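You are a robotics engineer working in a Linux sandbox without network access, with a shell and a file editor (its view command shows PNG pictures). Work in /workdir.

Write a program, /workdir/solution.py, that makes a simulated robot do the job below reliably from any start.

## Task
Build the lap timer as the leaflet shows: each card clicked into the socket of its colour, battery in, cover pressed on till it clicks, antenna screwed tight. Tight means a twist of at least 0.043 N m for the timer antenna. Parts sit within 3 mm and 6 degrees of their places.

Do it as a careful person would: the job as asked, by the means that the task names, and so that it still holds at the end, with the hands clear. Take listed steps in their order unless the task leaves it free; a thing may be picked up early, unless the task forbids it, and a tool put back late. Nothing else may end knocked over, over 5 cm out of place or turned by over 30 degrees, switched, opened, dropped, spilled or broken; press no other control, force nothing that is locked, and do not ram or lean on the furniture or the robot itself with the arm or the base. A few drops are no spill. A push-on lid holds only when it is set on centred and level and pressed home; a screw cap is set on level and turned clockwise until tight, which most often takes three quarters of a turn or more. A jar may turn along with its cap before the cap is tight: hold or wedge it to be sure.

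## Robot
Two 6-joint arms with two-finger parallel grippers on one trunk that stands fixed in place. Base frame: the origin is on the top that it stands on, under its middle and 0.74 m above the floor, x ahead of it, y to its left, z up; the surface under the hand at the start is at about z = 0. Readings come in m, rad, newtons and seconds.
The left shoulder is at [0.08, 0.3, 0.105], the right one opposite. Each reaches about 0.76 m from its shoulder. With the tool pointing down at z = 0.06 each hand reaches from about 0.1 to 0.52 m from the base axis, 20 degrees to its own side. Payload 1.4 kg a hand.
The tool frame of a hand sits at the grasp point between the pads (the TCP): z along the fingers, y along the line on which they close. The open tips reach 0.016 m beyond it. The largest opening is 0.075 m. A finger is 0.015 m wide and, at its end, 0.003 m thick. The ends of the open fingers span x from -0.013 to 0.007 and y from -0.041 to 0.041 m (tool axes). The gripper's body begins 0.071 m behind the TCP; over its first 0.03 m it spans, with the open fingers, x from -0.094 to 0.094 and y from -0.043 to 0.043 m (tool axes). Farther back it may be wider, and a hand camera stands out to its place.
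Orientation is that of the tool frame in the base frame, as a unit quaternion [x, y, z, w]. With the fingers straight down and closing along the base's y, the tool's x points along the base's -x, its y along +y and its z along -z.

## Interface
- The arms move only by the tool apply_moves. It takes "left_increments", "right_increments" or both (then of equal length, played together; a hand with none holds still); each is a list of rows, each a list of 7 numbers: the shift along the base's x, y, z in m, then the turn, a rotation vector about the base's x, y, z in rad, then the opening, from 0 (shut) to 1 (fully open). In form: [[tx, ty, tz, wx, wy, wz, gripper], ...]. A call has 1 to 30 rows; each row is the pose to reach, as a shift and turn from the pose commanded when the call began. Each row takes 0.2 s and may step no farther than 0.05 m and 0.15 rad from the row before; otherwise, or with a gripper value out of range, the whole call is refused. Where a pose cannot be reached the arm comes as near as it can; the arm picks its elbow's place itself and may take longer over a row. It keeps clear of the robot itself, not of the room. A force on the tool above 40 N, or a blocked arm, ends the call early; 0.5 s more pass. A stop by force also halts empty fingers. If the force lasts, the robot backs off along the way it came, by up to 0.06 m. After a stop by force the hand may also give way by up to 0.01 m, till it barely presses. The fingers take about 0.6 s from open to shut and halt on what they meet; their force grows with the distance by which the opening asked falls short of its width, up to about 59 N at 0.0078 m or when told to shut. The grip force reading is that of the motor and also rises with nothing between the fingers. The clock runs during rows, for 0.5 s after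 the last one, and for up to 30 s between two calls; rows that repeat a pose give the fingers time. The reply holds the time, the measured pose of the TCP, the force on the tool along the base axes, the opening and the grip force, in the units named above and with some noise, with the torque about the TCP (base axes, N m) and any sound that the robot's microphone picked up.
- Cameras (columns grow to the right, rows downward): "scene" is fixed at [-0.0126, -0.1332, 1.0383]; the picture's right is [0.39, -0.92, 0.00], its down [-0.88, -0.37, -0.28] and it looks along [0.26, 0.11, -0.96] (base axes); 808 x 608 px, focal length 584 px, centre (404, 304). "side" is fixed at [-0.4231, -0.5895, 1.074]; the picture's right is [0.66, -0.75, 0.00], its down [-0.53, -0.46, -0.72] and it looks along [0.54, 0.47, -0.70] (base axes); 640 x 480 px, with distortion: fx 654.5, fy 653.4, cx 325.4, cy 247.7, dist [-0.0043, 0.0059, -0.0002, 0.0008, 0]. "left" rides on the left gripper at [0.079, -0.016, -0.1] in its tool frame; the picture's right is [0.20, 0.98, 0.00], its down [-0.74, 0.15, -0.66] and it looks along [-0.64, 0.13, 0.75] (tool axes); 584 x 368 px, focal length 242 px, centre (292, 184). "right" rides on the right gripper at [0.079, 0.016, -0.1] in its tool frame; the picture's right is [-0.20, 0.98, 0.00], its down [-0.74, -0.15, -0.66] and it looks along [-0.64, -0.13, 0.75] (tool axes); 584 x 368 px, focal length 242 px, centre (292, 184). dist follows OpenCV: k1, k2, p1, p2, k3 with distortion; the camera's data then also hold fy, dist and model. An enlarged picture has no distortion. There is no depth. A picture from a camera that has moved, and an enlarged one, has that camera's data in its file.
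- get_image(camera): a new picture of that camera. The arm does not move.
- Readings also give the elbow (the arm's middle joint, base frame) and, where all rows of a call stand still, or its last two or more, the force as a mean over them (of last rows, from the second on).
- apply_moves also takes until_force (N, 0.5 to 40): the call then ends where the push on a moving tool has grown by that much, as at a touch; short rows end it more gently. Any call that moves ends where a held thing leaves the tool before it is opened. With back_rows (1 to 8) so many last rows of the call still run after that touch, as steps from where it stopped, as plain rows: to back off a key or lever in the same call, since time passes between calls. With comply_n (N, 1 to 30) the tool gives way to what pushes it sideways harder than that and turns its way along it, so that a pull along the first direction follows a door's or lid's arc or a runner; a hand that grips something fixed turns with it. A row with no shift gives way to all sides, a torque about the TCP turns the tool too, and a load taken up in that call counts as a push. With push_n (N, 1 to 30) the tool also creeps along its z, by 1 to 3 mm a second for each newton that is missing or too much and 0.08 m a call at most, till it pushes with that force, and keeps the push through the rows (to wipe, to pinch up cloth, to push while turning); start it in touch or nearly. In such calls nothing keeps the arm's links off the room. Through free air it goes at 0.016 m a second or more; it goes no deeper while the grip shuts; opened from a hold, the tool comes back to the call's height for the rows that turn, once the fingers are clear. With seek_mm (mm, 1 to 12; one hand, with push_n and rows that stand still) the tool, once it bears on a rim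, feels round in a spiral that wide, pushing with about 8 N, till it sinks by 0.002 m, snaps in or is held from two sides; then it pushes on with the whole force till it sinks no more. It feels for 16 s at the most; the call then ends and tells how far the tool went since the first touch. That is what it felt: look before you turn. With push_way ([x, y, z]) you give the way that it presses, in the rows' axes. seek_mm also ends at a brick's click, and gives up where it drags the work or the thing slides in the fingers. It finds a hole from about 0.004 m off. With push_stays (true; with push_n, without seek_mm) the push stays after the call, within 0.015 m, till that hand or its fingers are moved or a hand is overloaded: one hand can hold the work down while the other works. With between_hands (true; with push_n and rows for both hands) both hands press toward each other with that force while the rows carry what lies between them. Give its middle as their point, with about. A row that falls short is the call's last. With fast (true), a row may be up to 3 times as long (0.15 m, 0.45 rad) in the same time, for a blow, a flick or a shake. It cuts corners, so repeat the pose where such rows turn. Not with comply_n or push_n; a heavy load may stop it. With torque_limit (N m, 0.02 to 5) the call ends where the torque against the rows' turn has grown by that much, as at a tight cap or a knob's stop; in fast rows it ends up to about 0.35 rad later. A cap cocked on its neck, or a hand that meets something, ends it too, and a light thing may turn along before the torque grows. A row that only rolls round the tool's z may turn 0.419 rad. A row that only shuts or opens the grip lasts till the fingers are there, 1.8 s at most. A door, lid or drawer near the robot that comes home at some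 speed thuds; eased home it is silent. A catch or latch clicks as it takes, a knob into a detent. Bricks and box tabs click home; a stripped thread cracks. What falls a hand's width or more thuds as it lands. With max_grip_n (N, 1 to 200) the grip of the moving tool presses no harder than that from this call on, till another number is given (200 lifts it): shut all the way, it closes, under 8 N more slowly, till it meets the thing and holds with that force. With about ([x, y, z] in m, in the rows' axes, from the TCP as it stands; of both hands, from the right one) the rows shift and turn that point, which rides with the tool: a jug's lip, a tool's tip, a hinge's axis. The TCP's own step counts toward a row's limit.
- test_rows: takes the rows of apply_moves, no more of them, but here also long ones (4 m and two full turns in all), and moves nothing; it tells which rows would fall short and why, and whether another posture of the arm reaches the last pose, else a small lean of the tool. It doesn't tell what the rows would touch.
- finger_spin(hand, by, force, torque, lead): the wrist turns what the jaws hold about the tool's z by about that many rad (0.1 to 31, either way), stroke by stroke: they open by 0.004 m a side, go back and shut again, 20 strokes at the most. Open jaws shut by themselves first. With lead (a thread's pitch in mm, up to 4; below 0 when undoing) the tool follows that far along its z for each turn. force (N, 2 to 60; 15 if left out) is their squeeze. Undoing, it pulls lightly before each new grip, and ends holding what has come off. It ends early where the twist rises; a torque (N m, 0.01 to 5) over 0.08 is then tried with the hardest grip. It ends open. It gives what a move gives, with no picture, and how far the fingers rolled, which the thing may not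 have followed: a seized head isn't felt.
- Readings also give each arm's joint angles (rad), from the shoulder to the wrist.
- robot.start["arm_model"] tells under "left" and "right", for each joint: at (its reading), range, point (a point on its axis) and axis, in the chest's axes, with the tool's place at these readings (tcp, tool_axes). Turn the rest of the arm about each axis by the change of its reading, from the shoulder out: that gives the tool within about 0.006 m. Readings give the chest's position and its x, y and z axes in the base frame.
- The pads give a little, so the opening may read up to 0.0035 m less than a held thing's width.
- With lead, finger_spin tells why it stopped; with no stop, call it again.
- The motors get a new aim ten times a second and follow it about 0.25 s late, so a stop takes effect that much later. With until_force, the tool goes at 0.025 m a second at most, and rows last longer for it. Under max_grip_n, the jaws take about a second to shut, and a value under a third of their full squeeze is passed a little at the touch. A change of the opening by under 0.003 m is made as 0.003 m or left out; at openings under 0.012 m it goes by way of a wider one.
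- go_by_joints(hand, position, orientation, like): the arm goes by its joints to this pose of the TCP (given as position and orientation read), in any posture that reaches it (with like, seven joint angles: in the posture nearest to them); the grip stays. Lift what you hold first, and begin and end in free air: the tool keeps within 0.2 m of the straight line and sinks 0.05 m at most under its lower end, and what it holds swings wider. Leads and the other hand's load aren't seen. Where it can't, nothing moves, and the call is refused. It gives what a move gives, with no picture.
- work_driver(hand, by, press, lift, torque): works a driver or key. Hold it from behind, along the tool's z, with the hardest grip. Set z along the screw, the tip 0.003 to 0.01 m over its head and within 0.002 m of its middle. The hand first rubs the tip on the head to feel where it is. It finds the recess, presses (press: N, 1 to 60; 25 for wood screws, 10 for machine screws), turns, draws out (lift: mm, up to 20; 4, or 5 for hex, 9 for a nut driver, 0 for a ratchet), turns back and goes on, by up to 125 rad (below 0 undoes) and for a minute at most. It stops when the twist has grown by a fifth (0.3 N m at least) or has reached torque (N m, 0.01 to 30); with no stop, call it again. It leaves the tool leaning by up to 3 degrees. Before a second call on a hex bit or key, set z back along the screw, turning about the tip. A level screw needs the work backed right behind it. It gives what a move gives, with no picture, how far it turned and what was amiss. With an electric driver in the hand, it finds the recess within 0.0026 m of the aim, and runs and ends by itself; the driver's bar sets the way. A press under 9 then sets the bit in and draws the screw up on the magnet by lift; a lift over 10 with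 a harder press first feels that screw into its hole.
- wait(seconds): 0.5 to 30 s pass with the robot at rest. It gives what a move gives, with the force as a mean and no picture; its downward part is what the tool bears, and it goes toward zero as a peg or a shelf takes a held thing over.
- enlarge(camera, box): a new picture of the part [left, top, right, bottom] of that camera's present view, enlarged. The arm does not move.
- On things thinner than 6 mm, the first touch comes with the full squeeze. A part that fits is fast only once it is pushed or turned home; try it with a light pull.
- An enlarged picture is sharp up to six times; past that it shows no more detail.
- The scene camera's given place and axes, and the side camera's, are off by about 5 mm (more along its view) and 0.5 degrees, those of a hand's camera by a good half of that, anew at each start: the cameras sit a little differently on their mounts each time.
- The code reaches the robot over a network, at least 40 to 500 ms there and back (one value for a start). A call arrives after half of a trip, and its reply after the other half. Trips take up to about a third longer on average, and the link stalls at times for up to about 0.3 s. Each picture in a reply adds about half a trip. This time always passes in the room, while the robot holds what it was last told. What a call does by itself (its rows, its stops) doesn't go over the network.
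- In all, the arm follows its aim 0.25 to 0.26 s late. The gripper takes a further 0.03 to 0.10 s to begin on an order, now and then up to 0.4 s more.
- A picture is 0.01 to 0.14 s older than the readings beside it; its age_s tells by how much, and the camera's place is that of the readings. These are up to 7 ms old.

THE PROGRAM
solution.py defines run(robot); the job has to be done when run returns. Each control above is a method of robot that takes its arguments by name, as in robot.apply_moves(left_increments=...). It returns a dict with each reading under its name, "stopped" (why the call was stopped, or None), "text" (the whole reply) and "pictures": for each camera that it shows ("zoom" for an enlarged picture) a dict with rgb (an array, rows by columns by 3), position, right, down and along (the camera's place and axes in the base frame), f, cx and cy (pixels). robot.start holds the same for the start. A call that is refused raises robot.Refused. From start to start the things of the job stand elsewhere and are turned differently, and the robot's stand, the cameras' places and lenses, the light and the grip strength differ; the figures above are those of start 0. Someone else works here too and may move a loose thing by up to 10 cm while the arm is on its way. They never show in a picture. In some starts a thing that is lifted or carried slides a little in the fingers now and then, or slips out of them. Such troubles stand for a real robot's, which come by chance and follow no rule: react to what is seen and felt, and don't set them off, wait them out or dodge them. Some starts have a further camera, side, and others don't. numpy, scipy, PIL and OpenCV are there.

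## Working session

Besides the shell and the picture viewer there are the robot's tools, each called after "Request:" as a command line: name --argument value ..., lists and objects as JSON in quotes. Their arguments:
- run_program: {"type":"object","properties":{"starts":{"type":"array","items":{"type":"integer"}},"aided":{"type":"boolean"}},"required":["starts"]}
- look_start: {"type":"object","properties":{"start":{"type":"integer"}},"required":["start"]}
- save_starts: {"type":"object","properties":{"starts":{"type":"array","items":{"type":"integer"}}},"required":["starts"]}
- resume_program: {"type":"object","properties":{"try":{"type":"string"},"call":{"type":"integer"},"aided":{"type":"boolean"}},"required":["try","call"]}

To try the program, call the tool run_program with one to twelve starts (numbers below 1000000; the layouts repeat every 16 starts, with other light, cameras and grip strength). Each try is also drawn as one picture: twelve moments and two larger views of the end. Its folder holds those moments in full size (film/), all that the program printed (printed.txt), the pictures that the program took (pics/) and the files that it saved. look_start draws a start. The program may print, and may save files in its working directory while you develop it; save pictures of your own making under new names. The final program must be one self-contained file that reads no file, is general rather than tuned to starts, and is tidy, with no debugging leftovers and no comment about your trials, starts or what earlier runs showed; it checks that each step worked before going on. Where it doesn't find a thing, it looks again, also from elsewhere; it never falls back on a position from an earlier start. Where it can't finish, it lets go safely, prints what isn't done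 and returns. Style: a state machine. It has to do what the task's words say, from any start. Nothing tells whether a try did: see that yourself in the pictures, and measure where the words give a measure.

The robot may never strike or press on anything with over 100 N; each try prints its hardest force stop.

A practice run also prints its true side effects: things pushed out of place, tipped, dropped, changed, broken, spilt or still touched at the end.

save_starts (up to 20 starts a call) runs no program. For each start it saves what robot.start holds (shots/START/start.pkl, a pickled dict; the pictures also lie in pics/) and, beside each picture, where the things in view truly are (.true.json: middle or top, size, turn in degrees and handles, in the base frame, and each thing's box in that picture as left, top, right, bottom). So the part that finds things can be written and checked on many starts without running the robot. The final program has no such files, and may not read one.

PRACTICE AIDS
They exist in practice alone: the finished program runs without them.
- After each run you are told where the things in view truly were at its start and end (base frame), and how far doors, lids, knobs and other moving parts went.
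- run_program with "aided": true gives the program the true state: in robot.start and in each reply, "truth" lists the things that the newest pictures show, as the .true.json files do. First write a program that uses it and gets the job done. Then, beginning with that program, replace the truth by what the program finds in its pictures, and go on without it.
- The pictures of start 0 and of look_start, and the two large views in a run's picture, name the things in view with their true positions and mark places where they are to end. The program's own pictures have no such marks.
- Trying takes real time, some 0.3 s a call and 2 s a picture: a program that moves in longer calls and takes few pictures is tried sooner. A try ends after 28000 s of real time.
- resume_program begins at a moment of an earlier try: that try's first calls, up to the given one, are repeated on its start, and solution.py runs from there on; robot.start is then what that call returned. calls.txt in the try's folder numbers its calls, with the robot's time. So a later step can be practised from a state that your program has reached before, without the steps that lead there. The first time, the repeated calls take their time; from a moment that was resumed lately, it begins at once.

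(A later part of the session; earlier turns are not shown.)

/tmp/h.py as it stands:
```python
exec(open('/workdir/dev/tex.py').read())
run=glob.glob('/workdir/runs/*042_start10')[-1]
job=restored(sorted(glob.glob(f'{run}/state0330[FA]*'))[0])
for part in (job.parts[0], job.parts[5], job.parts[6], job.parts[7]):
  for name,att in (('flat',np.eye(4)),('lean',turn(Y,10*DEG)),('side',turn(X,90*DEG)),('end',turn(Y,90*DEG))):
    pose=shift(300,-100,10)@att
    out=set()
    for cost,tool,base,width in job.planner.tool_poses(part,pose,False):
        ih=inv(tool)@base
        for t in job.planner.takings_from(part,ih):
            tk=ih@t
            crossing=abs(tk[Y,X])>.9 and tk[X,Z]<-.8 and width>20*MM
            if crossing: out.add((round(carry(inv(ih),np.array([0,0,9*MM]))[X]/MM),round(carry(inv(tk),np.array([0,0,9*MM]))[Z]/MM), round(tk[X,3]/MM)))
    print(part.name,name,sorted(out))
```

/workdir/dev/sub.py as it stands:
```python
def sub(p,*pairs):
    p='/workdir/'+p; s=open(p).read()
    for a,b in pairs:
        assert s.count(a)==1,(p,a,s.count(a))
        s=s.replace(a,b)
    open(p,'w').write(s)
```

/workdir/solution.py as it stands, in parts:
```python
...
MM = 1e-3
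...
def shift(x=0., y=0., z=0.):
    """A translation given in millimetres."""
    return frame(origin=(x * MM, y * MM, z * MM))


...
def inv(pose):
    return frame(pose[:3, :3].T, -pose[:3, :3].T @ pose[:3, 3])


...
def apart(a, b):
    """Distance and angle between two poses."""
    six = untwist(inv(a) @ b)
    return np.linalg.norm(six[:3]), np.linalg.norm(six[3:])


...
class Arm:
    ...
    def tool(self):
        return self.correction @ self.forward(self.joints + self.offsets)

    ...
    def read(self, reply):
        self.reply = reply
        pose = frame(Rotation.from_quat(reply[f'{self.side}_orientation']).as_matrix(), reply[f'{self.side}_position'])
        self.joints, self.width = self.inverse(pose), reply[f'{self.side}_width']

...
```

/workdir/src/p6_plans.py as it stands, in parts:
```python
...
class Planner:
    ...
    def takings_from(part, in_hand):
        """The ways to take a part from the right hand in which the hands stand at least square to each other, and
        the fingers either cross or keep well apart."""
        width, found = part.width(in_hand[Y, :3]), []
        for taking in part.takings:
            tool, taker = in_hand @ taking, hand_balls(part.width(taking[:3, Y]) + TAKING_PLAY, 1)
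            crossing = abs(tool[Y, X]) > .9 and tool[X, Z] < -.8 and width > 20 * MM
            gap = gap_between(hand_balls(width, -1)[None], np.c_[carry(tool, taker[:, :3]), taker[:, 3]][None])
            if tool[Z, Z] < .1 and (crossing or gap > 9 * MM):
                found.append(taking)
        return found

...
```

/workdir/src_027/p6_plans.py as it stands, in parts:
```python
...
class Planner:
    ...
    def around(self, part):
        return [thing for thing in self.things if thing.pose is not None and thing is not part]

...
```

```bash
cd /workdir; sed -n 60,260p src/p5_eyes.py
```

```text
            if len(found) == count:
                break
    return found


def find_leaflets(view):
    """The leaflets: sheets of paper with bare wood before their feet and none showing through."""
    wood, paper, attitudes = likeness(view.rgb, 'wood'), likeness(view.rgb, 'white'), make_leaflet().attitudes
    feet = np.array([shift(x, y) @ yaw for x in range(350, 640, 6) for y in range(-620, 400, 10) for yaw in attitudes])

    def share(evidence, heights, ys=np.linspace(-200, 200, 15), ahead=0):
        points = MM * np.array([(LEAFLET_LEAN * z - ahead, y, z) for y in ys for z in heights])
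        pixels = view.pixel(carry(inv(view.pose) @ feet, points))
        shown = view.shows(pixels)
        columns, rows = np.moveaxis(pixels.astype(int) * shown[..., None], -1, 0)
        return (np.sum(evidence[rows, columns] * shown, 1) + .5) / (shown.sum(1) + 1)

    scores = (share(wood, [0], ahead=9) * share(paper, [6, 12]) * share(1 - wood, [25, 50, 80]) ** 3
              * share(1 - paper, [2, 6, 10], ys=(-224, 224)))
    found = []
    while scores.max() > .28:
        found.append(make_leaflet())
        found[-1].pose = feet[scores.argmax()]
        scores[np.abs(feet[:, Y, 3] - found[-1].pose[Y, 3]) < .42] = 0
    return found


class Eyes:
    """Finds and measures things, and calibrates the cameras and arms on the timer's base."""

    def __init__(self, robot, arms, timer, rig, things):
        self.arms, self.timer, self.rig, self.things = arms, timer, rig, things
        self.fixed = [Camera(robot, name, arms) for name in ('scene', 'side') if name in robot.start['pictures']]
        self.on = {arm: Camera(robot, arm.side, arms, arm) for arm in arms}
        self.overview, self.first_views = None, {}
        self.rig_score, self.leaflets = .07, []

    # Finding

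    def examine(self, camera, thing, guess, slack):
        """Looks closely for a thing that rests within the slack of a guess. A fallen one may lie anyhow, and be
        partly hidden by other things."""
        view = camera.look(surroundings(thing, guess, slack + 6 * MM))
        astray = thing.fallen and thing.kind == 'card'
        view = without_board(view) if astray and thing.shape.paints[0] == 'green' else view
        region, is_part = (guess[:2, 3] - slack, guess[:2, 3] + slack), isinstance(thing, Part)
        depth = 2 + 8 * np.linalg.norm(view.pose[:3, 3] - guess[:3, 3])
        lean = 8 if is_part else .5

        def matched(pose, others=()):
            seen = fit([view], thing.shape, pose, (7, 7, depth, lean, lean, 8), 1.8 * thing.cell / MM, others, .85 if is_part else 0)
            if astray:  # seen edge on, a card would match any strip of its colour
                seen = seen._replace(quality=seen.quality * min(overlap(view, thing.shape, seen.pose, thing.cell / 2) / .78, 1))
            return seen if seen.support > 40 else NOTHING

        def sought(method, attitudes):
            height = max(thing.height, thing.fallen * (guess[Z, 3] - attitudes[0][Z, 3]))
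            return method(view, thing.shape, region, height, attitudes, thing.cell / 2)

        def starts():
            for attitudes in thing.stances:
                for _, pose in sought(search, attitudes):
                    yield [pose, pose @ turn(Z, np.pi)] if thing is self.timer else [pose]
                if attitudes is thing.attitudes and (camera.arm or thing.fallen or thing.berths):
                    yield [guess]
            if astray:
                overlaps = [found for attitudes in thing.stances for found in sought(closest_overlap, attitudes)]
                yield [pose for _, pose in sorted(overlaps, key=lambda found: -found[0])[:3]]

        best = NOTHING
        for poses in starts():
            best = better(best, *map(matched, poses))
            if best.quality > .8:
                break
        if best is NOTHING or thing is self.timer:
            return best
        if thing.fallen and best.quality < .8:
            others = [(other.shape, other.pose) for other in around(thing, self.things) if other.shape]
            best = better(best, matched(self.set_down(thing, best.pose, camera), others))
        return best._replace(pose=self.set_down(thing, best.pose, camera))

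    def assembly(self, without=None):
        """The shapes and poses of the timer and of what is fitted to it."""
        return [(thing.shape, thing.pose) for thing in self.things if (thing.fitted or thing is self.timer) and thing is not without]

    def set_down(self, thing, pose, camera):
        """Slides a pose along a fixed camera's line of sight until the thing rests on the bench or on top of
        another one. The cover, being hollow, may sink lower over that, and is large enough for this to show."""
        if camera.arm:
            return pose
        level, eye = levelled(pose, pose[Z, 3]), camera.pose[:3, 3]
        pose = level if apart(level, pose)[1] < 5 * DEG else pose
        points, ray = carry(pose, surface(thing)), (pose[:3, 3] - eye) / (eye[Z] - pose[Z, 3])
        moves = [ray * (points[:, Z].min() - height * MM) for height in range(0, 60, 2)]
        supports = [other for other in around(thing, self.things) if other.shape or other.name == 'bay']
        gaps = np.array([min(gaps_to_things(as_balls(points + move), supports), default=0) for move in moves])
        on_top = gaps[0] < -5 * MM and thing.fallen
        rests = (gaps > -MM) | (np.array(moves)[:, Z] > 0) & (thing.name == 'cover')
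        return frame(origin=moves[np.argmax(rests) if on_top else 0]) @ pose

    def sifted(self, camera, view, part):
        """The view with wood painted over what cannot be a fallen part: the robot, the obstacles and, away from
        where it was last seen, whatever looks as it did at first."""
        pixels = np.mgrid[:view.size[X]:4, :view.size[Y]:4].T.reshape(-1, 2) + 2
        rays = np.c_[(pixels - view.centre) / view.focal, np.ones(len(pixels))]
        seen = rays * view.pose[Z, 3] / np.maximum(-rays @ view.pose[Z, :3, None], .1)

        def picture(flags):
            return cv2.resize(flags.reshape(-(-view.size[Y] // 4), -1).astype(np.uint8), view.size.tolist()) > 0

        keep = picture(view.uncovered(seen, [(thing.bulk, thing.pose) for thing in (self.rig, *self.leaflets) if thing.pose is not None]))
        if camera in self.first_views:
            changed = np.linalg.norm(view.rgb - self.first_views[camera].rgb, axis=-1) > 25
            keep &= changed | picture(np.linalg.norm(carry(view.pose, seen) - part.last_seen, axis=1) < np.linalg.norm(part.high) + 15 * MM)
        view = copy.copy(view)
        view.rgb = np.where(keep[..., None], view.rgb, BENCH.astype(np.float32))
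        return view

    def spot(self, camera, view, thing):
        """Tries the likeliest places in a wide view. Tells whether the thing was found."""
        best, enough, spacing = NOTHING, .4 if thing is self.timer else .6, .4 * np.linalg.norm(thing.high - thing.low)
        view = self.sifted(camera, view, thing) if thing.fallen else view
        guesses = [(score, guess) for attitudes in thing.stances[:2]
                   for score, guess in search(view, thing.shape, BENCH_AREA, thing.height, attitudes, thing.cell, 15, spacing)
                   if min(gaps_to_things(as_balls(guess[None, :3, 3]), around(thing, [self.rig])), default=1) > 0]
        guesses = [guess for _, guess in sorted(guesses, key=lambda guess: -guess[0])[:3 if thing.fallen else 5]]
        for guess in thing.likely + guesses:
            best = better(best, self.examine(camera, thing, guess, 12 * MM))
            if best.quality > enough + .15:
                break
        if best.quality > enough:
            thing.pose = best.pose
        return best.quality > enough

    def outlooks(self, points):
        """Gives one camera after another, moving the arms so that each sees something new. After the fixed
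        ones come those of the hands, turned on the points."""
        for swing in (REST[0], .3):
            for arm in self.arms:
                arm.rest(swing)
            yield from self.fixed
        for point in points:
            arm = self.arms[int(point[Y] < 0)]
            arm.other.rest()
            for q in vantages(arm, point, (.2, .32), elevations=(55, 90), count=1):
                arm.travel(q)
                yield self.on[arm]

    def find(self, things, points=()):
        """Looks for things until all are found. Gives those that are not."""
        for camera in self.outlooks(points) if things else ():
            view = camera.look()
            things = [thing for thing in things if not self.spot(camera, view, thing)]
            if not things:
                break
        return things

    def find_obstacles(self, points=()):
        """Looks for the thrust rig and the leaflets of both jobs. Tells whether all of them have been seen well."""
        rig = self.rig
        for camera in self.outlooks(points):
            view = camera.look()
            for score, pose in search(view, rig.shape, ((.1, -.6), (.5, .6)), rig.height, rig.attitudes, rig.cell):
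                if score > self.rig_score:
                    self.rig_score, rig.pose = score, pose
            for leaflet in find_leaflets(view):
                if all(apart(leaflet.pose, known.pose)[0] > .42 for known in self.leaflets):
                    self.leaflets.append(leaflet)
                    self.things.append(leaflet)
            if self.rig_score > .18 and len(self.leaflets) > 1:
                return True
        return False

    def look_over(self, parts=()):
        """Folds the arms away and looks over the bench. Gives the parts that have moved since the last such look."""
        for arm in self.arms:
            arm.rest()
        self.first_views = self.first_views or {camera: camera.look() for camera in self.fixed}
        before, view = self.overview, self.fixed[0].look()
        self.overview, moved = view, []
        for part in parts:
            pixels = view.pixel(carry(inv(view.pose) @ part.pose, .8 * surface(part)))[None]
            if np.mean(np.linalg.norm(view.colours(pixels) - before.colours(pixels), axis=-1) > 40) > .1:
                moved.append(part)
        return moved

    # Calibrating

    def anchor_fixed(self):
        """Corrects the fixed cameras so that they show the timer level on the bench, all in one place."""
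        self.timer.pose = levelled(self.timer.pose, self.timer.height)
        for camera in self.fixed:
            seen = self.examine(camera, self.timer, self.timer.pose, 30 * MM)
            if seen.quality > .4 and seen.support > 200 and apart(seen.pose, self.timer.pose)[1] < 5 * DEG:
                camera.correction, camera.anchored = self.timer.pose @ inv(seen.pose) @ camera.correction, True

    def find_fingers(self, arm):
        """Corrects where the hand's camera sits by the outline of the open fingers."""
        camera = self.on[arm]
        close = camera.look(carry(arm.tool, [(0, y, z) for y in (-.055, .055) for z in (-.035, .025)]))
        views = [View(camera.sample, camera.gains, camera.stated_mount), close]
```

```bash
cd /workdir; cat > /tmp/e.py <<'EOF'
exec(open('dev/sub.py').read())
sub('src/p6_plans.py',
 ("""        the fingers either cross or keep well apart.\"\"\"
""","""        the fingers either cross at their very ends or keep well apart.\"\"\"
"""),
 ("""            crossing = abs(tool[Y, X]) > .9 and tool[X, Z] < -.8 and width > 20 * MM
""","""            ahead = (inv(tool) @ shift(z=9))[Z, 3]  # of the giving pads, seen from the taking tool
            crossing = abs(tool[Y, X]) > .9 and tool[X, Z] < -.8 and width > 20 * MM and ahead > 11 * MM
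"""))
sub('src/p5_eyes.py',
 ("""        supports = [other for other in around(thing, self.things) if other.shape or other.name == 'bay']
""","""        supports = [other for other in around(thing, self.things) if other.shape or other.name == 'bay']
"""))
EOF
python3 /tmp/e.py; ./build.sh; OMP_NUM_THREADS=1 python3 - <<'EOF'
s=open('/tmp/h.py').read().replace("if crossing: out.add","if True: out.add").replace("job.parts[5], job.parts[6], job.parts[7])","job.parts[5])")
exec(s)
EOF
./build.sh final; python3 -m pyflakes solution.py 2>/dev/null; awk '{ if (length($0)>150) print FILENAME": "FNR": "length($0) }' solution.py; grep -n -i -E "debug|trial|start [0-9]|pickle|open\(|truth" solution.py
```

```text
2224 solution.py
red card flat [(5, 18, 11), (5, 18, 12), (5, 18, 13), (5, 18, 14), (5, 18, 15), (5, 18, 17), (5, 18, 18), (5, 19, 11), (5, 19, 12), (5, 19, 13), (5, 19, 14), (5, 19, 15), (5, 19, 16), (5, 19, 17), (5, 19, 18), (6, 18, 19), (6, 19, 19)]
red card lean [(5, 18, 11), (5, 18, 12), (5, 18, 13), (5, 18, 14), (5, 18, 15), (5, 18, 17), (5, 18, 18), (5, 19, 11), (5, 19, 12), (5, 19, 13), (5, 19, 14), (5, 19, 15), (5, 19, 16), (5, 19, 17), (5, 19, 18), (6, 18, 19), (6, 19, 19)]
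red card side []
red card end []
battery flat []
battery lean []
battery side [(0, 15, -12), (0, 15, -10), (0, 15, -9), (0, 15, -8), (0, 15, -7), (0, 15, -5), (0, 15, -4), (0, 17, 6), (0, 17, 7), (0, 17, 8), (0, 17, 9), (0, 17, 10), (0, 17, 11), (0, 17, 12), (0, 17, 14), (0, 17, 15), (0, 17, 17)]
battery end [(-26, 10, 1), (-26, 15, 1), (-26, 15, 2), (-26, 16, 15), (-26, 16, 16), (-26, 20, 2), (-26, 20, 4), (-26, 21, 16), (-26, 21, 17), (-25, 10, -4), (-25, 12, 1), (-25, 15, -4), (-25, 15, -3), (-25, 16, -14), (-25, 16, 11), (-25, 17, 0), (-25, 17, 1), (-25, 20, -3), (-25, 20, -2), (-25, 21, -15), (-25, 21, 11), (-25, 21, 12), (-25, 22, -2), (-25, 22, 0), (-24, 10, 0), (-24, 12, 6), (-24, 12, 12), (-24, 15, -9), (-24, 15, 0), (-24, 15, 1), (-24, 16, -9), (-24, 16, -4), (-24, 16, 6), (-24, 16, 13), (-24, 16, 15), (-24, 17, 5), (-24, 17, 6), (-24, 17, 11), (-24, 20, -20), (-24, 20, -10), (-24, 20, -9), (-24, 20, 1), (-24, 20, 3), (-24, 21, -10), (-24, 21, -9), (-24, 21, -5), (-24, 21, -4), (-24, 21, 6), (-24, 21, 7), (-24, 21, 14), (-24, 21, 16), (-24, 22, 4), (-24, 22, 5), (-24, 22, 11), (-24, 22, 12), (-24, 22, 22), (-23, 10, -5), (-23, 12, 2), (-23, 15, -15), (-23, 15, -4), (-23, 16, -13), (-23, 16, 1), (-23, 16, 10), (-23, 16, 11), (-23, 17, 1), (-23, 17, 2), (-23, 17, 17), (-23, 20, -15), (-23, 20, -4), (-23, 20, -3), (-23, 21, -14), (-23, 21, -1), (-23, 21, 1), (-23, 21, 11), (-23, 22, 17), (-22, 11, -1), (-22, 12, 7), (-22, 12, 12), (-22, 15, -10), (-22, 16, -9), (-22, 16, -4), (-22, 16, 5), (-22, 16, 6), (-22, 16, 12), (-22, 16, 13), (-22, 17, 6), (-22, 17, 12), (-22, 19, -19), (-22, 19, -9), (-22, 20, -9), (-22, 20, -4), (-22, 20, 6), (-22, 20, 13), (-22, 20, 14), (-22, 21, 5), (-22, 21, 6), (-22, 21, 11), (-22, 21, 21), (-21, 11, -6), (-21, 12, 3), (-21, 15, -15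), (-21, 15, -5), (-21, 16, -11), (-21, 16, 1), (-21, 16, 9), (-21, 16, 10), (-21, 17, 17), (-21, 19, -15), (-21, 20, -12), (-21, 20, 1), (-21, 20, 10), (-21, 20, 11), (-21, 21, 17), (-20, 13, 8), (-20, 15, -10), (-20, 16, -8), (-20, 16, -3), (-20, 16, 5), (-20, 17, 7), (-20, 17, 12), (-20, 20, -9), (-20, 20, -4), (-20, 20, -3), (-20, 20, 5), (-20, 20, 6), (-19, 16, 1), (-19, 20, 1)]
2022 solution.py
135:    usual, trials = np.array(tints(BENCH)), tint[::len(tint) // 300 + 1]
136:    alike = np.linalg.norm(trials[:, None] - tint, axis=-1) < .04
137:    wood = alike[np.argmax(alike.sum(1) * np.exp(-np.sum((trials - usual) ** 2, 1) / .15 ** 2))]
330:        trial = converge(views, shape, guess, guess @ twist(factor * freedom * np.eye(6)[axis]), freedom, reach, others)
331:        if trial.quality > best.quality + .06 and trial.support > best.support:
332:            best = trial
```

```bash
cd /workdir; grep -n -E "ignore|around\(|\.things" solution.py | cut -c1-190; grep -n -A14 "^def around" solution.py; grep -n -A22 "def gaps(" solution.py
```

```text
688:def around(thing, things):
720:        self.robot, self.side, self.things = robot, side, things
789:    def gaps(self, qs, opening=None, ignore=(), alone=False):
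794:        things = [thing for thing in self.things
795:                  if thing.pose is not None and thing not in (self.held, self.other.held, *ignore)]
1052:        self.arms, self.timer, self.rig, self.things = arms, timer, rig, things
1098:            others = [(other.shape, other.pose) for other in around(thing, self.things) if other.shape]
1104:        return [(thing.shape, thing.pose) for thing in self.things if (thing.fitted or thing is self.timer) and thing is not without]
1115:        supports = [other for other in around(thing, self.things) if other.shape or other.name == 'bay']
1145:                   if min(gaps_to_things(as_balls(guess[None, :3, 3]), around(thing, [self.rig])), default=1) > 0]
1189:                    self.things.append(leaflet)
1350:        self.left, self.right, self.timer, self.bay, self.things = left, right, timer, bay, things
1360:        loose = [thing for thing in around(part, self.things) if isinstance(thing, Part) and not thing.fitted]
1444:                    room = arm.clearance(qs, opening=width + 2 * gap, ignore=[part, self.bay], alone=True) / MM
1445:                    room = min(room, arm.clearance(qs[-1], opening=width + 2 * gap, ignore=[part], alone=True) / MM / 3)
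1460:            gaps = np.array([gaps_to_things(as_balls(points + share * step), around(part, self.things)) for share in np.linspace(0, 1, 9)])
1483:            gaps = arm.gaps(qs, opening=opening, ignore=[part], alone=True) / MM
1521:            room = min(gaps_to_things(as_balls(carry(pose, surface(part))), around(part, self.things)))
1604:        self.things = [self.stand, self.fence, rig, self.timer, self.bay, self.holder, *self.parts]
1605:        self.arms = self.left, self.right = [Arm(robot, side, self.things) for side in ('left', 'right')]
1607:        self.eyes = Eyes(robot, self.arms, self.timer, rig, self.things)
1608:        self.planner = Planner(self.left, self.right, self.timer, self.bay, self.things)
1658:        for part in self.eyes.look_over(around(None, waiting)):
688:def around(thing, things):
689-    """The other things whose places are known."""
690-    return [other for other in things if other is not thing and other.pose is not None]
691-
692-
693-def gaps_to_things(balls, things):
694-    """How near the balls come to each of the things, up to 0.1 m."""
695-    gaps, balls = [], balls.reshape(-1, 4)
696-    for thing in things:
697-        local, low, high = carry(inv(thing.pose), balls[:, :3]), thing.blocks[..., 0], thing.blocks[..., 1]
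698-        near = np.all((local > thing.low - .1) & (local < thing.high + .1), 1)
699-        outside = np.maximum(low[:, None] - local[near], local[near] - high[:, None])
700-        gaps.append(np.min(np.linalg.norm(np.maximum(outside, 0), axis=-1) + np.minimum(outside.max(-1), 0) - balls[near, 3], initial=.1))
701-    return gaps
702-
789:    def gaps(self, qs, opening=None, ignore=(), alone=False):
790-        """The least gaps, over some postures, to each thing, the bench, the arm itself and the other arm, which
791-        is at rest if this one works alone. The bench counts as deeper than it is, the other arm as thicker."""
792-        hand, forearm, upper_arm = self.balls(qs, opening)
793-        balls = np.hstack([hand, forearm])
794-        things = [thing for thing in self.things
795-                  if thing.pose is not None and thing not in (self.held, self.other.held, *ignore)]
796-        to_other = gap_between(balls, np.hstack(self.other.balls(REST if alone else self.other.joints))) - ELBOW_ROOM
797-        return np.r_[gaps_to_things(balls, things), (balls[..., Z] - balls[..., 3]).min() + 4 * MM, gap_between(hand, upper_arm), to_other]
798-
799-    def clearance(self, qs, **options):
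800-        return self.gaps(qs, **options).min()
801-
802-    def spaced(self, way, step, angle=.12):
803-        """Postures along a chain of them, at most a step and an angle of the tool apart."""
804-        postures = []
805-        for a, b in zip(way, way[1:]):
806-            shares = np.linspace(0, 1, 25)
807-            tools = self.forward(a + shares[:, None] * (b - a))
808-            lengths = np.linalg.norm(np.diff(tools[:, :3, 3], axis=0), axis=1) / step
809-            angles = np.linalg.norm(np.diff(tools[:, :3, :3], axis=0), axis=(1, 2)) / np.sqrt(2) / angle
810-            effort = np.r_[0, np.cumsum(np.max([lengths, angles, np.full(24, np.abs(b - a).max() / 24 / .15)], 0) + 1e-6)]
811-            marks = np.linspace(0, effort[-1], int(effort[-1]) + 2)[1:]
```

```bash
cd /workdir; cp solution.py final_043.py; rm -rf src_043; cp -r src src_043
```

```text
(no output)
```

Request:
run_program --starts '[208,209,210,211,213,215,216,217,218,220,221,223]'

```text
start 208: the program ran to its end; ended at 1343 s after 607 calls; force stops 0; side effects: none; picture: runs/043_start208/film.png
truly, at the start (base frame, m): timer battery middle [0.121, -0.086, 0.011], turned -23.0 degrees; red receiver card middle [0.483, 0.148, 0.006], turned 73.0 degrees; yellow receiver card middle [0.321, -0.065, 0.006], turned -164.0 degrees; green receiver card middle [0.352, 0.17, 0.006], turned -78.0 degrees; blue receiver card middle [0.416, 0.297, 0.006], turned -104.0 degrees; white controller card middle [0.258, -0.033, 0.006], turned -81.0 degrees; timer cover middle [0.426, -0.189, 0.019], turned 151.0 degrees; timer antenna middle [0.412, 0.232, 0.045], turned -90.0 degrees; black thumb nut middle [0.325, -0.306, 0.11], turned -90.0 degrees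; propeller guard middle [0.325, -0.388, 0.111], turned -90.0 degrees; spinner nut middle [0.325, -0.388, 0.086], turned -90.0 degrees; broken red propeller middle [0.334, -0.382, 0.071], turned -145.0 degrees; black thumb nut middle [0.325, -0.47, 0.11], turned -90.0 degrees; card holder middle [0.412, 0.136, 0.007], turned -90.0 degrees; lap timer leaflet middle [0.628, 0.122, 0.133], turned -91.0 degrees; thrust rig leaflet middle [0.624, -0.52, 0.133], turned -90.0 degrees
truly, at the end (base frame, m): timer battery middle [0.295, 0.066, 0.024], turned -91.0 degrees; red receiver card middle [0.295, 0.208, 0.032], turned -90.0 degrees; yellow receiver card middle [0.295, 0.182, 0.032], turned 89.0 degrees; green receiver card middle [0.295, 0.156, 0.032], turned -90.0 degrees; blue receiver card middle [0.295, 0.13, 0.032], turned -90.0 degrees; white controller card middle [0.295, 0.104, 0.032], turned -90.0 degrees; timer cover middle [0.295, 0.132, 0.037], turned 90.0 degrees; timer antenna middle [0.295, 0.251, 0.063], turned 161.0 degrees; black thumb nut middle [0.325, -0.47, 0.11], turned -90.0 degrees; propeller guard middle [0.325, -0.388, 0.111], turned -90.0 degrees; spinner nut middle [0.325, -0.388, 0.086], turned -90.0 degrees; broken red propeller middle [0.334, -0.382, 0.071], turned -145.0 degrees; black thumb nut middle [0.325, -0.306, 0.11], turned -90.0 degrees; green test propeller middle [0.272, -0.695, 0.023], turned -90.0 degrees; propeller peg middle [0.272, -0.695, 0.013], turned -90.0 degrees; scrap tray middle [0.39, -0.71, 0.015], turned -90.0 degrees
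Trying again, as the yellow card has slid too far in the fingers.
Trying again, as the left hand is blocked.
Trying again, as the battery slipped from the left hand.
The lap timer is built.

start 209: the program ran to its end; ended at 1050 s after 530 calls; force stops 0; side effects: none; picture: runs/043_start209/film.png
truly, at the start (base frame, m): timer battery middle [0.118, -0.034, 0.011], turned -147.0 degrees; red receiver card middle [0.261, -0.032, 0.006], turned -121.0 degrees; yellow receiver card middle [0.261, 0.324, 0.006], turned -47.0 degrees; green receiver card middle [0.392, -0.07, 0.006], turned 77.0 degrees; blue receiver card middle [0.244, -0.094, 0.006], turned 176.0 degrees; white controller card middle [0.247, 0.063, 0.009], turned 0.0 degrees; timer cover middle [0.355, -0.215, 0.019], turned 78.0 degrees; timer antenna middle [0.325, 0.235, 0.045], turned -94.0 degrees; black thumb nut middle [0.225, -0.306, 0.11], turned -90.0 degrees; propeller guard middle [0.225, -0.388, 0.111], turned -90.0 degrees; broken red propeller middle [0.234, -0.382, 0.071], turned -145.0 degrees; card holder middle [0.319, 0.139, 0.007], turned -94.0 degrees; black thumb nut middle [0.225, -0.47, 0.11], turned -90.0 degrees; thrust rig leaflet middle [0.524, -0.52, 0.133], turned -90.0 degrees; lap timer leaflet middle [0.524, 0.05, 0.133], turned -90.0 degrees; scrap tray middle [0.29, -0.71, 0.015], turned -90.0 degrees
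truly, at the end (base frame, m): timer battery middle [0.195, 0.066, 0.024], turned 90.0 degrees; red receiver card middle [0.195, 0.208, 0.032], turned -91.0 degrees; yellow receiver card middle [0.195, 0.182, 0.032], turned -90.0 degrees; green receiver card middle [0.195, 0.156, 0.032], turned -90.0 degrees; blue receiver card middle [0.195, 0.13, 0.032], turned -90.0 degrees; white controller card middle [0.195, 0.104, 0.032], turned -90.0 degrees; timer cover middle [0.195, 0.132, 0.037], turned -90.0 degrees; timer antenna middle [0.195, 0.251, 0.063], turned -161.0 degrees; black thumb nut middle [0.225, -0.47, 0.11], turned -90.0 degrees; propeller guard middle [0.225, -0.388, 0.111], turned -90.0 degrees; spinner nut middle [0.225, -0.388, 0.086], turned -90.0 degrees; broken red propeller middle [0.234, -0.382, 0.071], turned -145.0 degrees; black thumb nut middle [0.225, -0.306, 0.11], turned -90.0 degrees; green test propeller middle [0.172, -0.695, 0.023], turned -90.0 degrees; propeller peg middle [0.172, -0.695, 0.013], turned -90.0 degrees; thrust rig leaflet middle [0.524, -0.52, 0.133], turned -90.0 degrees
The lap timer is built.

start 210: the program ran to its end; ended at 1348 s after 529 calls; force stops 0; side effects: none; picture: runs/043_start210/film.png
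truly, at the start (base frame, m): timer battery middle [0.294, 0.026, 0.011], turned 1.0 degrees; red receiver card middle [0.132, -0.012, 0.006], turned 40.0 degrees; yellow receiver card middle [0.24, 0.145, 0.01], turned 0.0 degrees; green receiver card middle [0.268, 0.457, 0.006], turned -44.0 degrees; blue receiver card middle [0.255, 0.203, 0.008], turned -22.0 degrees; white controller card middle [0.377, 0.343, 0.006], turned -65.0 degrees; timer cover middle [0.097, -0.131, 0.019], turned -13.0 degrees; timer antenna middle [0.312, 0.332, 0.045], turned -90.0 degrees; card holder middle [0.312, 0.236, 0.007], turned -90.0 degrees; propeller guard middle [0.225, -0.288, 0.11], turned -90.0 degrees; spinner nut middle [0.225, -0.288, 0.086], turned -90.0 degrees; broken red propeller middle [0.234, -0.282, 0.071], turned -145.0 degrees; thrust rig leaflet middle [0.524, -0.42, 0.133], turned -90.0 degrees; lap timer leaflet middle [0.521, 0.157, 0.133], turned -90.0 degrees; black thumb nut middle [0.225, -0.37, 0.11], turned -90.0 degrees; black thumb nut middle [0.225, -0.206, 0.11], turned -90.0 degrees
truly, at the end (base frame, m): timer battery middle [0.195, 0.165, 0.024], turned -91.0 degrees; red receiver card middle [0.195, 0.308, 0.032], turned -90.0 degrees; yellow receiver card middle [0.195, 0.282, 0.032], turned -90.0 degrees; green receiver card middle [0.195, 0.256, 0.032], turned -90.0 degrees; blue receiver card middle [0.195, 0.23, 0.032], turned -90.0 degrees; white controller card middle [0.195, 0.204, 0.032], turned -90.0 degrees; timer cover middle [0.195, 0.232, 0.037], turned 90.0 degrees; timer antenna middle [0.195, 0.351, 0.063], turned -118.0 degrees; black thumb nut middle [0.225, -0.37, 0.11], turned -90.0 degrees; propeller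 guard middle [0.225, -0.288, 0.11], turned -90.0 degrees; spinner nut middle [0.225, -0.288, 0.086], turned -90.0 degrees; broken red propeller middle [0.234, -0.282, 0.071], turned -145.0 degrees; green test propeller middle [0.172, -0.595, 0.023], turned -90.0 degrees; black thumb nut middle [0.225, -0.206, 0.11], turned -90.0 degrees; propeller peg middle [0.172, -0.595, 0.013], turned -90.0 degrees; scrap tray middle [0.29, -0.61, 0.015], turned -90.0 degrees
Trying again, as there is no free way for the right hand.
The lap timer is built.

start 211: the program ran to its end; ended at 1057 s after 576 calls; force stops 0; side effects: none; picture: runs/043_start211/film.png
truly, at the start (base frame, m): timer battery middle [0.143, -0.039, 0.011], turned 80.0 degrees; red receiver card middle [0.354, 0.147, 0.006], turned 87.0 degrees; yellow receiver card middle [0.254, 0.461, 0.006], turned 6.0 degrees; green receiver card middle [0.344, 0.224, 0.012], turned 3.0 degrees; blue receiver card middle [0.044, 0.17, 0.006], turned 171.0 degrees; white controller card middle [0.381, 0.486, 0.006], turned 156.0 degrees; timer cover middle [0.322, 0.076, 0.019], turned -6.0 degrees; timer antenna middle [0.372, 0.397, 0.045], turned -89.0 degrees; card holder middle [0.374, 0.301, 0.007], turned -89.0 degrees; black thumb nut middle [0.275, -0.32, 0.11], turned -90.0 degrees; propeller guard middle [0.275, -0.238, 0.111], turned -90.0 degrees; broken red propeller middle [0.284, -0.232, 0.071], turned -145.0 degrees; black thumb nut middle [0.275, -0.156, 0.11], turned -90.0 degrees; thrust rig leaflet middle [0.574, -0.37, 0.133], turned -90.0 degrees; lap timer leaflet middle [0.574, 0.2, 0.133], turned -90.0 degrees; scrap tray middle [0.34, -0.56, 0.015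], turned -90.0 degrees
truly, at the end (base frame, m): timer battery middle [0.245, 0.216, 0.024], turned 89.0 degrees; red receiver card middle [0.245, 0.358, 0.032], turned -91.0 degrees; yellow receiver card middle [0.245, 0.332, 0.032], turned -90.0 degrees; green receiver card middle [0.245, 0.306, 0.032], turned 90.0 degrees; blue receiver card middle [0.245, 0.28, 0.032], turned -90.0 degrees; white controller card middle [0.245, 0.254, 0.032], turned -90.0 degrees; timer cover middle [0.245, 0.282, 0.037], turned -90.0 degrees; timer antenna middle [0.245, 0.401, 0.063], turned 165.0 degrees; black thumb nut middle [0.275, -0.32, 0.11], turned -90.0 degrees; green test propeller middle [0.222, -0.545, 0.023], turned -90.0 degrees; propeller peg middle [0.222, -0.545, 0.013], turned -90.0 degrees; propeller guard middle [0.275, -0.238, 0.111], turned -90.0 degrees; broken red propeller middle [0.284, -0.232, 0.071], turned -145.0 degrees; scrap tray middle [0.34, -0.56, 0.015], turned -90.0 degrees; card holder middle [0.374, 0.301, 0.007], turned -89.0 degrees; black thumb nut middle [0.275, -0.156, 0.11], turned -90.0 degrees
The lap timer is built.

start 213: the program ran to its end; ended at 1169 s after 556 calls; force stops 0; side effects: none; picture: runs/043_start213/film.png
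truly, at the start (base frame, m): timer battery middle [0.026, -0.106, 0.011], turned -39.0 degrees; red receiver card middle [0.271, 0.001, 0.006], turned -128.0 degrees; yellow receiver card middle [0.383, 0.092, 0.006], turned 80.0 degrees; green receiver card middle [0.238, 0.303, 0.006], turned -106.0 degrees; blue receiver card middle [0.269, 0.13, 0.008], turned -174.0 degrees; white controller card middle [0.341, -0.033, 0.006], turned 67.0 degrees; timer cover middle [0.214, -0.136, 0.019], turned 129.0 degrees; timer antenna middle [0.296, 0.227, 0.045], turned -84.0 degrees; black thumb nut middle [0.225, -0.306, 0.11], turned -90.0 degrees; propeller guard middle [0.225, -0.388, 0.111], turned -90.0 degrees; broken red propeller middle [0.234, -0.382, 0.071], turned -145.0 degrees; spinner nut middle [0.225, -0.388, 0.086], turned -90.0 degrees; card holder middle [0.306, 0.131, 0.007], turned -84.0 degrees; black thumb nut middle [0.225, -0.47, 0.11], turned -90.0 degrees; thrust rig leaflet middle [0.524, -0.52, 0.133], turned -90.0 degrees; lap timer leaflet middle [0.524, 0.05, 0.133], turned -90.0 degrees
truly, at the end (base frame, m): timer battery middle [0.195, 0.065, 0.024], turned -90.0 degrees; red receiver card middle [0.195, 0.209, 0.032], turned -90.0 degrees; yellow receiver card middle [0.195, 0.182, 0.032], turned -90.0 degrees; green receiver card middle [0.195, 0.156, 0.032], turned -90.0 degrees; blue receiver card middle [0.195, 0.13, 0.032], turned -90.0 degrees; white controller card middle [0.195, 0.104, 0.032], turned -90.0 degrees; timer cover middle [0.195, 0.132, 0.037], turned 90.0 degrees; timer antenna middle [0.195, 0.251, 0.063], turned -71.0 degrees; black thumb nut middle [0.225, -0.47, 0.11], turned -90.0 degrees; propeller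 guard middle [0.225, -0.388, 0.111], turned -90.0 degrees; spinner nut middle [0.225, -0.388, 0.086], turned -90.0 degrees; broken red propeller middle [0.234, -0.382, 0.071], turned -145.0 degrees; black thumb nut middle [0.225, -0.306, 0.11], turned -90.0 degrees; green test propeller middle [0.172, -0.695, 0.023], turned -90.0 degrees; propeller peg middle [0.172, -0.695, 0.013], turned -90.0 degrees; thrust rig leaflet middle [0.524, -0.52, 0.133], turned -90.0 degrees
The lap timer is built.

start 215: the program ran to its end; ended at 1257 s after 559 calls; force stops 0; side effects: none; picture: runs/043_start215/film.png
truly, at the start (base frame, m): timer battery middle [0.114, 0.003, 0.011], turned 45.0 degrees; red receiver card middle [0.271, -0.011, 0.006], turned -53.0 degrees; yellow receiver card middle [0.427, 0.144, 0.006], turned -67.0 degrees; green receiver card middle [0.191, 0.308, 0.008], turned 169.0 degrees; blue receiver card middle [0.398, -0.007, 0.006], turned -65.0 degrees; white controller card middle [0.394, 0.057, 0.006], turned 178.0 degrees; timer cover middle [0.238, 0.095, 0.019], turned -7.0 degrees; timer antenna middle [0.344, 0.393, 0.045], turned -72.0 degrees; card holder middle [0.374, 0.301, 0.007], turned -72.0 degrees; black thumb nut middle [0.275, -0.32, 0.11], turned -90.0 degrees; propeller guard middle [0.275, -0.238, 0.111], turned -90.0 degrees; black thumb nut middle [0.275, -0.156, 0.11], turned -90.0 degrees; thrust rig leaflet middle [0.574, -0.37, 0.133], turned -90.0 degrees; lap timer leaflet middle [0.572, 0.158, 0.133], turned -93.0 degrees; scrap tray middle [0.34, -0.56, 0.015], turned -90.0 degrees
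truly, at the end (base frame, m): timer battery middle [0.245, 0.216, 0.024], turned -90.0 degrees; red receiver card middle [0.245, 0.358, 0.032], turned -90.0 degrees; yellow receiver card middle [0.245, 0.332, 0.032], turned -90.0 degrees; green receiver card middle [0.245, 0.307, 0.032], turned -90.0 degrees; blue receiver card middle [0.245, 0.28, 0.032], turned -90.0 degrees; white controller card middle [0.245, 0.254, 0.032], turned -90.0 degrees; timer cover middle [0.245, 0.282, 0.037], turned -90.0 degrees; timer antenna middle [0.245, 0.401, 0.063], turned -120.0 degrees; black thumb nut middle [0.275, -0.32, 0.11], turned -90.0 degrees; green test propeller middle [0.222, -0.545, 0.023], turned -90.0 degrees; propeller guard middle [0.275, -0.238, 0.111], turned -90.0 degrees; scrap tray middle [0.34, -0.56, 0.015], turned -90.0 degrees; card holder middle [0.374, 0.301, 0.007], turned -72.0 degrees; black thumb nut middle [0.275, -0.156, 0.11], turned -90.0 degrees; thrust rig leaflet middle [0.574, -0.37, 0.133], turned -90.0 degrees
The lap timer is built.

start 216: the program ran to its end; ended at 957 s after 522 calls; force stops 0; side effects: none; picture: runs/043_start216/film.png
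truly, at the start (base frame, m): timer battery middle [0.156, 0.087, 0.011], turned 167.0 degrees; red receiver card middle [0.323, 0.359, 0.006], turned -75.0 degrees; yellow receiver card middle [0.271, -0.044, 0.006], turned 145.0 degrees; green receiver card middle [0.413, 0.009, 0.006], turned -85.0 degrees; blue receiver card middle [0.442, 0.205, 0.006], turned -18.0 degrees; white controller card middle [0.342, -0.047, 0.006], turned -16.0 degrees; timer cover middle [0.414, -0.177, 0.019], turned -177.0 degrees; timer antenna middle [0.379, 0.275, 0.045], turned -91.0 degrees; black thumb nut middle [0.275, -0.256, 0.11], turned -90.0 degrees; propeller guard middle [0.275, -0.338, 0.111], turned -90.0 degrees; spinner nut middle [0.275, -0.338, 0.086], turned -90.0 degrees; broken red propeller middle [0.284, -0.332, 0.071], turned -145.0 degrees; card holder middle [0.377, 0.179, 0.007], turned -91.0 degrees; black thumb nut middle [0.275, -0.42, 0.11], turned -90.0 degrees; thrust rig leaflet middle [0.574, -0.47, 0.133], turned -90.0 degrees; lap timer leaflet middle [0.574, 0.1, 0.133], turned -90.0 degrees
truly, at the end (base frame, m): timer battery middle [0.245, 0.116, 0.024], turned 90.0 degrees; red receiver card middle [0.245, 0.259, 0.032], turned -90.0 degrees; yellow receiver card middle [0.245, 0.232, 0.032], turned -90.0 degrees; green receiver card middle [0.245, 0.206, 0.032], turned -90.0 degrees; blue receiver card middle [0.245, 0.18, 0.032], turned -90.0 degrees; white controller card middle [0.245, 0.154, 0.032], turned -91.0 degrees; timer cover middle [0.245, 0.182, 0.037], turned -90.0 degrees; timer antenna middle [0.245, 0.301, 0.063], turned -158.0 degrees; black thumb nut middle [0.275, -0.42, 0.11], turned -90.0 degrees; propeller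 guard middle [0.275, -0.338, 0.111], turned -90.0 degrees; spinner nut middle [0.275, -0.338, 0.086], turned -90.0 degrees; broken red propeller middle [0.284, -0.332, 0.071], turned -145.0 degrees; black thumb nut middle [0.275, -0.256, 0.11], turned -90.0 degrees; green test propeller middle [0.222, -0.645, 0.023], turned -90.0 degrees; propeller peg middle [0.222, -0.645, 0.013], turned -90.0 degrees; scrap tray middle [0.34, -0.66, 0.015], turned -90.0 degrees
The lap timer is built.

start 217: the program ran to its end; ended at 1029 s after 495 calls; force stops 0; side effects: none; picture: runs/043_start217/film.png
truly, at the start (base frame, m): timer battery middle [0.309, -0.232, 0.011], turned 170.0 degrees; red receiver card middle [0.374, 0.144, 0.006], turned -20.0 degrees; yellow receiver card middle [0.259, -0.075, 0.006], turned 114.0 degrees; green receiver card middle [0.334, -0.093, 0.006], turned -4.0 degrees; blue receiver card middle [0.315, 0.011, 0.006], turned 159.0 degrees; white controller card middle [0.178, 0.004, 0.01], turned -90.0 degrees; timer cover middle [0.298, -0.158, 0.019], turned 0.0 degrees; timer antenna middle [0.303, 0.261, 0.045], turned -89.0 degrees; black thumb nut middle [0.225, -0.306, 0.11], turned -90.0 degrees; propeller guard middle [0.225, -0.388, 0.111], turned -90.0 degrees; broken red propeller middle [0.234, -0.382, 0.071], turned -145.0 degrees; spinner nut middle [0.225, -0.388, 0.086], turned -90.0 degrees; card holder middle [0.305, 0.165, 0.007], turned -89.0 degrees; black thumb nut middle [0.225, -0.47, 0.11], turned -90.0 degrees; thrust rig leaflet middle [0.524, -0.52, 0.133], turned -90.0 degrees; lap timer leaflet middle [0.53, 0.057, 0.133], turned -90.0 degrees
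truly, at the end (base frame, m): timer battery middle [0.195, 0.066, 0.024], turned -90.0 degrees; red receiver card middle [0.195, 0.208, 0.032], turned -91.0 degrees; yellow receiver card middle [0.195, 0.182, 0.032], turned -90.0 degrees; green receiver card middle [0.195, 0.156, 0.032], turned -90.0 degrees; blue receiver card middle [0.195, 0.13, 0.032], turned -90.0 degrees; white controller card middle [0.195, 0.104, 0.032], turned -91.0 degrees; timer cover middle [0.195, 0.132, 0.037], turned 90.0 degrees; timer antenna middle [0.195, 0.251, 0.063], turned -78.0 degrees; black thumb nut middle [0.225, -0.47, 0.11], turned -90.0 degrees; propeller guard middle [0.225, -0.388, 0.111], turned -90.0 degrees; spinner nut middle [0.225, -0.388, 0.086], turned -90.0 degrees; broken red propeller middle [0.234, -0.382, 0.071], turned -145.0 degrees; black thumb nut middle [0.225, -0.306, 0.11], turned -90.0 degrees; green test propeller middle [0.172, -0.695, 0.023], turned -90.0 degrees; propeller peg middle [0.172, -0.695, 0.013], turned -90.0 degrees; scrap tray middle [0.29, -0.71, 0.015], turned -90.0 degrees
The lap timer is built.

start 218: the program ran to its end; ended at 1022 s after 524 calls; force stops 0; side effects: none; picture: runs/043_start218/film.png
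truly, at the start (base frame, m): timer battery middle [0.152, -0.071, 0.011], turned 101.0 degrees; red receiver card middle [0.339, 0.298, 0.006], turned 87.0 degrees; yellow receiver card middle [0.24, -0.061, 0.006], turned -49.0 degrees; green receiver card middle [0.183, 0.344, 0.006], turned -102.0 degrees; blue receiver card middle [0.355, -0.041, 0.006], turned -133.0 degrees; white controller card middle [0.275, 0.163, 0.008], turned 172.0 degrees; timer cover middle [0.306, -0.184, 0.019], turned 12.0 degrees; timer antenna middle [0.325, 0.231, 0.045], turned -98.0 degrees; black thumb nut middle [0.225, -0.306, 0.11], turned -90.0 degrees; propeller guard middle [0.225, -0.388, 0.111], turned -90.0 degrees; broken red propeller middle [0.234, -0.382, 0.071], turned -145.0 degrees; spinner nut middle [0.225, -0.388, 0.086], turned -90.0 degrees; card holder middle [0.312, 0.136, 0.007], turned -98.0 degrees; black thumb nut middle [0.225, -0.47, 0.11], turned -90.0 degrees; thrust rig leaflet middle [0.524, -0.52, 0.133], turned -90.0 degrees; lap timer leaflet middle [0.532, 0.053, 0.133], turned -91.0 degrees
truly, at the end (base frame, m): timer battery middle [0.196, 0.065, 0.024], turned 90.0 degrees; red receiver card middle [0.195, 0.208, 0.032], turned -91.0 degrees; yellow receiver card middle [0.195, 0.182, 0.032], turned -90.0 degrees; green receiver card middle [0.195, 0.156, 0.032], turned -90.0 degrees; blue receiver card middle [0.195, 0.13, 0.032], turned -90.0 degrees; white controller card middle [0.195, 0.104, 0.032], turned -91.0 degrees; timer cover middle [0.195, 0.132, 0.037], turned 90.0 degrees; timer antenna middle [0.195, 0.251, 0.063], turned -62.0 degrees; black thumb nut middle [0.225, -0.47, 0.11], turned -90.0 degrees; propeller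 guard middle [0.225, -0.388, 0.111], turned -90.0 degrees; spinner nut middle [0.225, -0.388, 0.086], turned -90.0 degrees; broken red propeller middle [0.234, -0.382, 0.071], turned -145.0 degrees; black thumb nut middle [0.225, -0.306, 0.11], turned -90.0 degrees; green test propeller middle [0.172, -0.695, 0.023], turned -90.0 degrees; propeller peg middle [0.172, -0.695, 0.013], turned -90.0 degrees; scrap tray middle [0.29, -0.71, 0.015], turned -90.0 degrees
Trying again, as the antenna slipped from the left hand.
The lap timer is built.

start 220: the program ran to its end; ended at 1058 s after 500 calls; force stops 0; side effects: none; picture: runs/043_start220/film.png
truly, at the start (base frame, m): timer battery middle [0.286, -0.131, 0.011], turned 85.0 degrees; red receiver card middle [0.209, 0.1, 0.006], turned 45.0 degrees; yellow receiver card middle [0.128, 0.077, 0.006], turned 27.0 degrees; green receiver card middle [0.372, 0.264, 0.006], turned -17.0 degrees; blue receiver card middle [0.401, -0.001, 0.006], turned 158.0 degrees; white controller card middle [0.266, -0.044, 0.006], turned -77.0 degrees; timer cover middle [0.412, -0.23, 0.019], turned 165.0 degrees; timer antenna middle [0.424, 0.269, 0.045], turned -102.0 degrees; black thumb nut middle [0.325, -0.306, 0.11], turned -90.0 degrees; propeller guard middle [0.325, -0.388, 0.111], turned -90.0 degrees; broken red propeller middle [0.334, -0.382, 0.071], turned -145.0 degrees; card holder middle [0.404, 0.175, 0.007], turned -102.0 degrees; black thumb nut middle [0.325, -0.47, 0.11], turned -90.0 degrees; lap timer leaflet middle [0.595, 0.101, 0.133], turned -87.0 degrees; thrust rig leaflet middle [0.624, -0.52, 0.133], turned -90.0 degrees; scrap tray middle [0.39, -0.71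, 0.015], turned -90.0 degrees
truly, at the end (base frame, m): timer battery middle [0.295, 0.066, 0.024], turned 90.0 degrees; red receiver card middle [0.295, 0.208, 0.032], turned -90.0 degrees; yellow receiver card middle [0.295, 0.182, 0.032], turned -90.0 degrees; green receiver card middle [0.295, 0.156, 0.032], turned -90.0 degrees; blue receiver card middle [0.295, 0.13, 0.032], turned -90.0 degrees; white controller card middle [0.295, 0.104, 0.032], turned -90.0 degrees; timer cover middle [0.295, 0.132, 0.037], turned -90.0 degrees; timer antenna middle [0.295, 0.251, 0.063], turned 145.0 degrees; black thumb nut middle [0.325, -0.47, 0.11], turned -90.0 degrees; propeller guard middle [0.325, -0.388, 0.111], turned -90.0 degrees; spinner nut middle [0.325, -0.388, 0.086], turned -90.0 degrees; broken red propeller middle [0.334, -0.382, 0.071], turned -145.0 degrees; black thumb nut middle [0.325, -0.306, 0.11], turned -90.0 degrees; green test propeller middle [0.272, -0.695, 0.023], turned -90.0 degrees; propeller peg middle [0.272, -0.695, 0.013], turned -90.0 degrees; scrap tray middle [0.39, -0.71, 0.015], turned -90.0 degrees
The lap timer is built.

start 221: the program ran to its end; ended at 969 s after 542 calls; force stops 0; side effects: none; picture: runs/043_start221/film.png
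truly, at the start (base frame, m): timer battery middle [0.45, -0.06, 0.011], turned -178.0 degrees; red receiver card middle [0.455, 0.138, 0.006], turned 38.0 degrees; yellow receiver card middle [0.381, -0.025, 0.006], turned 103.0 degrees; green receiver card middle [0.445, 0.267, 0.006], turned -5.0 degrees; blue receiver card middle [0.156, -0.055, 0.006], turned -57.0 degrees; white controller card middle [0.385, 0.063, 0.006], turned 71.0 degrees; timer cover middle [0.386, -0.2, 0.019], turned -35.0 degrees; timer antenna middle [0.375, 0.356, 0.045], turned -90.0 degrees; black thumb nut middle [0.325, -0.306, 0.11], turned -90.0 degrees; card holder middle [0.375, 0.26, 0.007], turned -90.0 degrees; propeller guard middle [0.325, -0.388, 0.111], turned -90.0 degrees; spinner nut middle [0.325, -0.388, 0.086], turned -90.0 degrees; broken red propeller middle [0.334, -0.382, 0.071], turned -145.0 degrees; black thumb nut middle [0.325, -0.47, 0.11], turned -90.0 degrees; lap timer leaflet middle [0.622, 0.118, 0.133], turned -86.0 degrees; thrust rig leaflet middle [0.624, -0.52, 0.133], turned -90.0 degrees
truly, at the end (base frame, m): timer battery middle [0.295, 0.066, 0.024], turned 90.0 degrees; red receiver card middle [0.295, 0.208, 0.032], turned -91.0 degrees; yellow receiver card middle [0.295, 0.182, 0.032], turned -90.0 degrees; green receiver card middle [0.295, 0.156, 0.032], turned -90.0 degrees; blue receiver card middle [0.295, 0.13, 0.032], turned -90.0 degrees; white controller card middle [0.295, 0.104, 0.032], turned -90.0 degrees; timer cover middle [0.295, 0.132, 0.037], turned 90.0 degrees; timer antenna middle [0.295, 0.251, 0.063], turned 4.0 degrees; black thumb nut middle [0.325, -0.47, 0.11], turned -90.0 degrees; propeller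 guard middle [0.325, -0.388, 0.111], turned -90.0 degrees; spinner nut middle [0.325, -0.388, 0.086], turned -90.0 degrees; broken red propeller middle [0.334, -0.382, 0.071], turned -145.0 degrees; black thumb nut middle [0.325, -0.306, 0.11], turned -90.0 degrees; green test propeller middle [0.272, -0.695, 0.023], turned -90.0 degrees; propeller peg middle [0.272, -0.695, 0.013], turned -90.0 degrees; card holder middle [0.375, 0.26, 0.007], turned -90.0 degrees
The lap timer is built.

start 223: the program ran to its end; ended at 947 s after 534 calls; force stops 0; side effects: none; picture: runs/043_start223/film.png
truly, at the start (base frame, m): timer battery middle [0.354, 0.024, 0.011], turned -36.0 degrees; red receiver card middle [0.428, 0.123, 0.006], turned 94.0 degrees; yellow receiver card middle [0.438, 0.206, 0.006], turned 116.0 degrees; green receiver card middle [0.151, 0.193, 0.006], turned -155.0 degrees; blue receiver card middle [0.353, 0.442, 0.006], turned -144.0 degrees; white controller card middle [0.273, 0.11, 0.006], turned -72.0 degrees; timer cover middle [0.128, -0.006, 0.019], turned 85.0 degrees; timer antenna middle [0.336, 0.362, 0.045], turned -94.0 degrees; black thumb nut middle [0.275, -0.32, 0.11], turned -90.0 degrees; card holder middle [0.33, 0.266, 0.007], turned -94.0 degrees; propeller guard middle [0.275, -0.238, 0.111], turned -90.0 degrees; broken red propeller middle [0.284, -0.232, 0.071], turned -145.0 degrees; black thumb nut middle [0.275, -0.156, 0.11], turned -90.0 degrees; thrust rig leaflet middle [0.574, -0.37, 0.133], turned -90.0 degrees; lap timer leaflet middle [0.584, 0.167, 0.133], turned -90.0 degrees; scrap tray middle [0.34, -0.56, 0.015], turned -90.0 degrees
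truly, at the end (base frame, m): timer battery middle [0.245, 0.215, 0.024], turned -91.0 degrees; red receiver card middle [0.245, 0.358, 0.032], turned -90.0 degrees; yellow receiver card middle [0.245, 0.332, 0.032], turned -90.0 degrees; green receiver card middle [0.245, 0.306, 0.032], turned -90.0 degrees; blue receiver card middle [0.245, 0.28, 0.032], turned -90.0 degrees; white controller card middle [0.245, 0.254, 0.032], turned -90.0 degrees; timer cover middle [0.245, 0.282, 0.037], turned 90.0 degrees; timer antenna middle [0.245, 0.401, 0.063], turned 177.0 degrees; black thumb nut middle [0.275, -0.32, 0.11], turned -90.0 degrees; green test propeller middle [0.222, -0.545, 0.023], turned -90.0 degrees; propeller guard middle [0.275, -0.238, 0.111], turned -90.0 degrees; propeller peg middle [0.222, -0.545, 0.013], turned -90.0 degrees; broken red propeller middle [0.284, -0.232, 0.071], turned -145.0 degrees; scrap tray middle [0.34, -0.56, 0.015], turned -90.0 degrees; black thumb nut middle [0.275, -0.156, 0.11], turned -90.0 degrees; card holder middle [0.33, 0.266, 0.007], turned -94.0 degrees
The lap timer is built.
```

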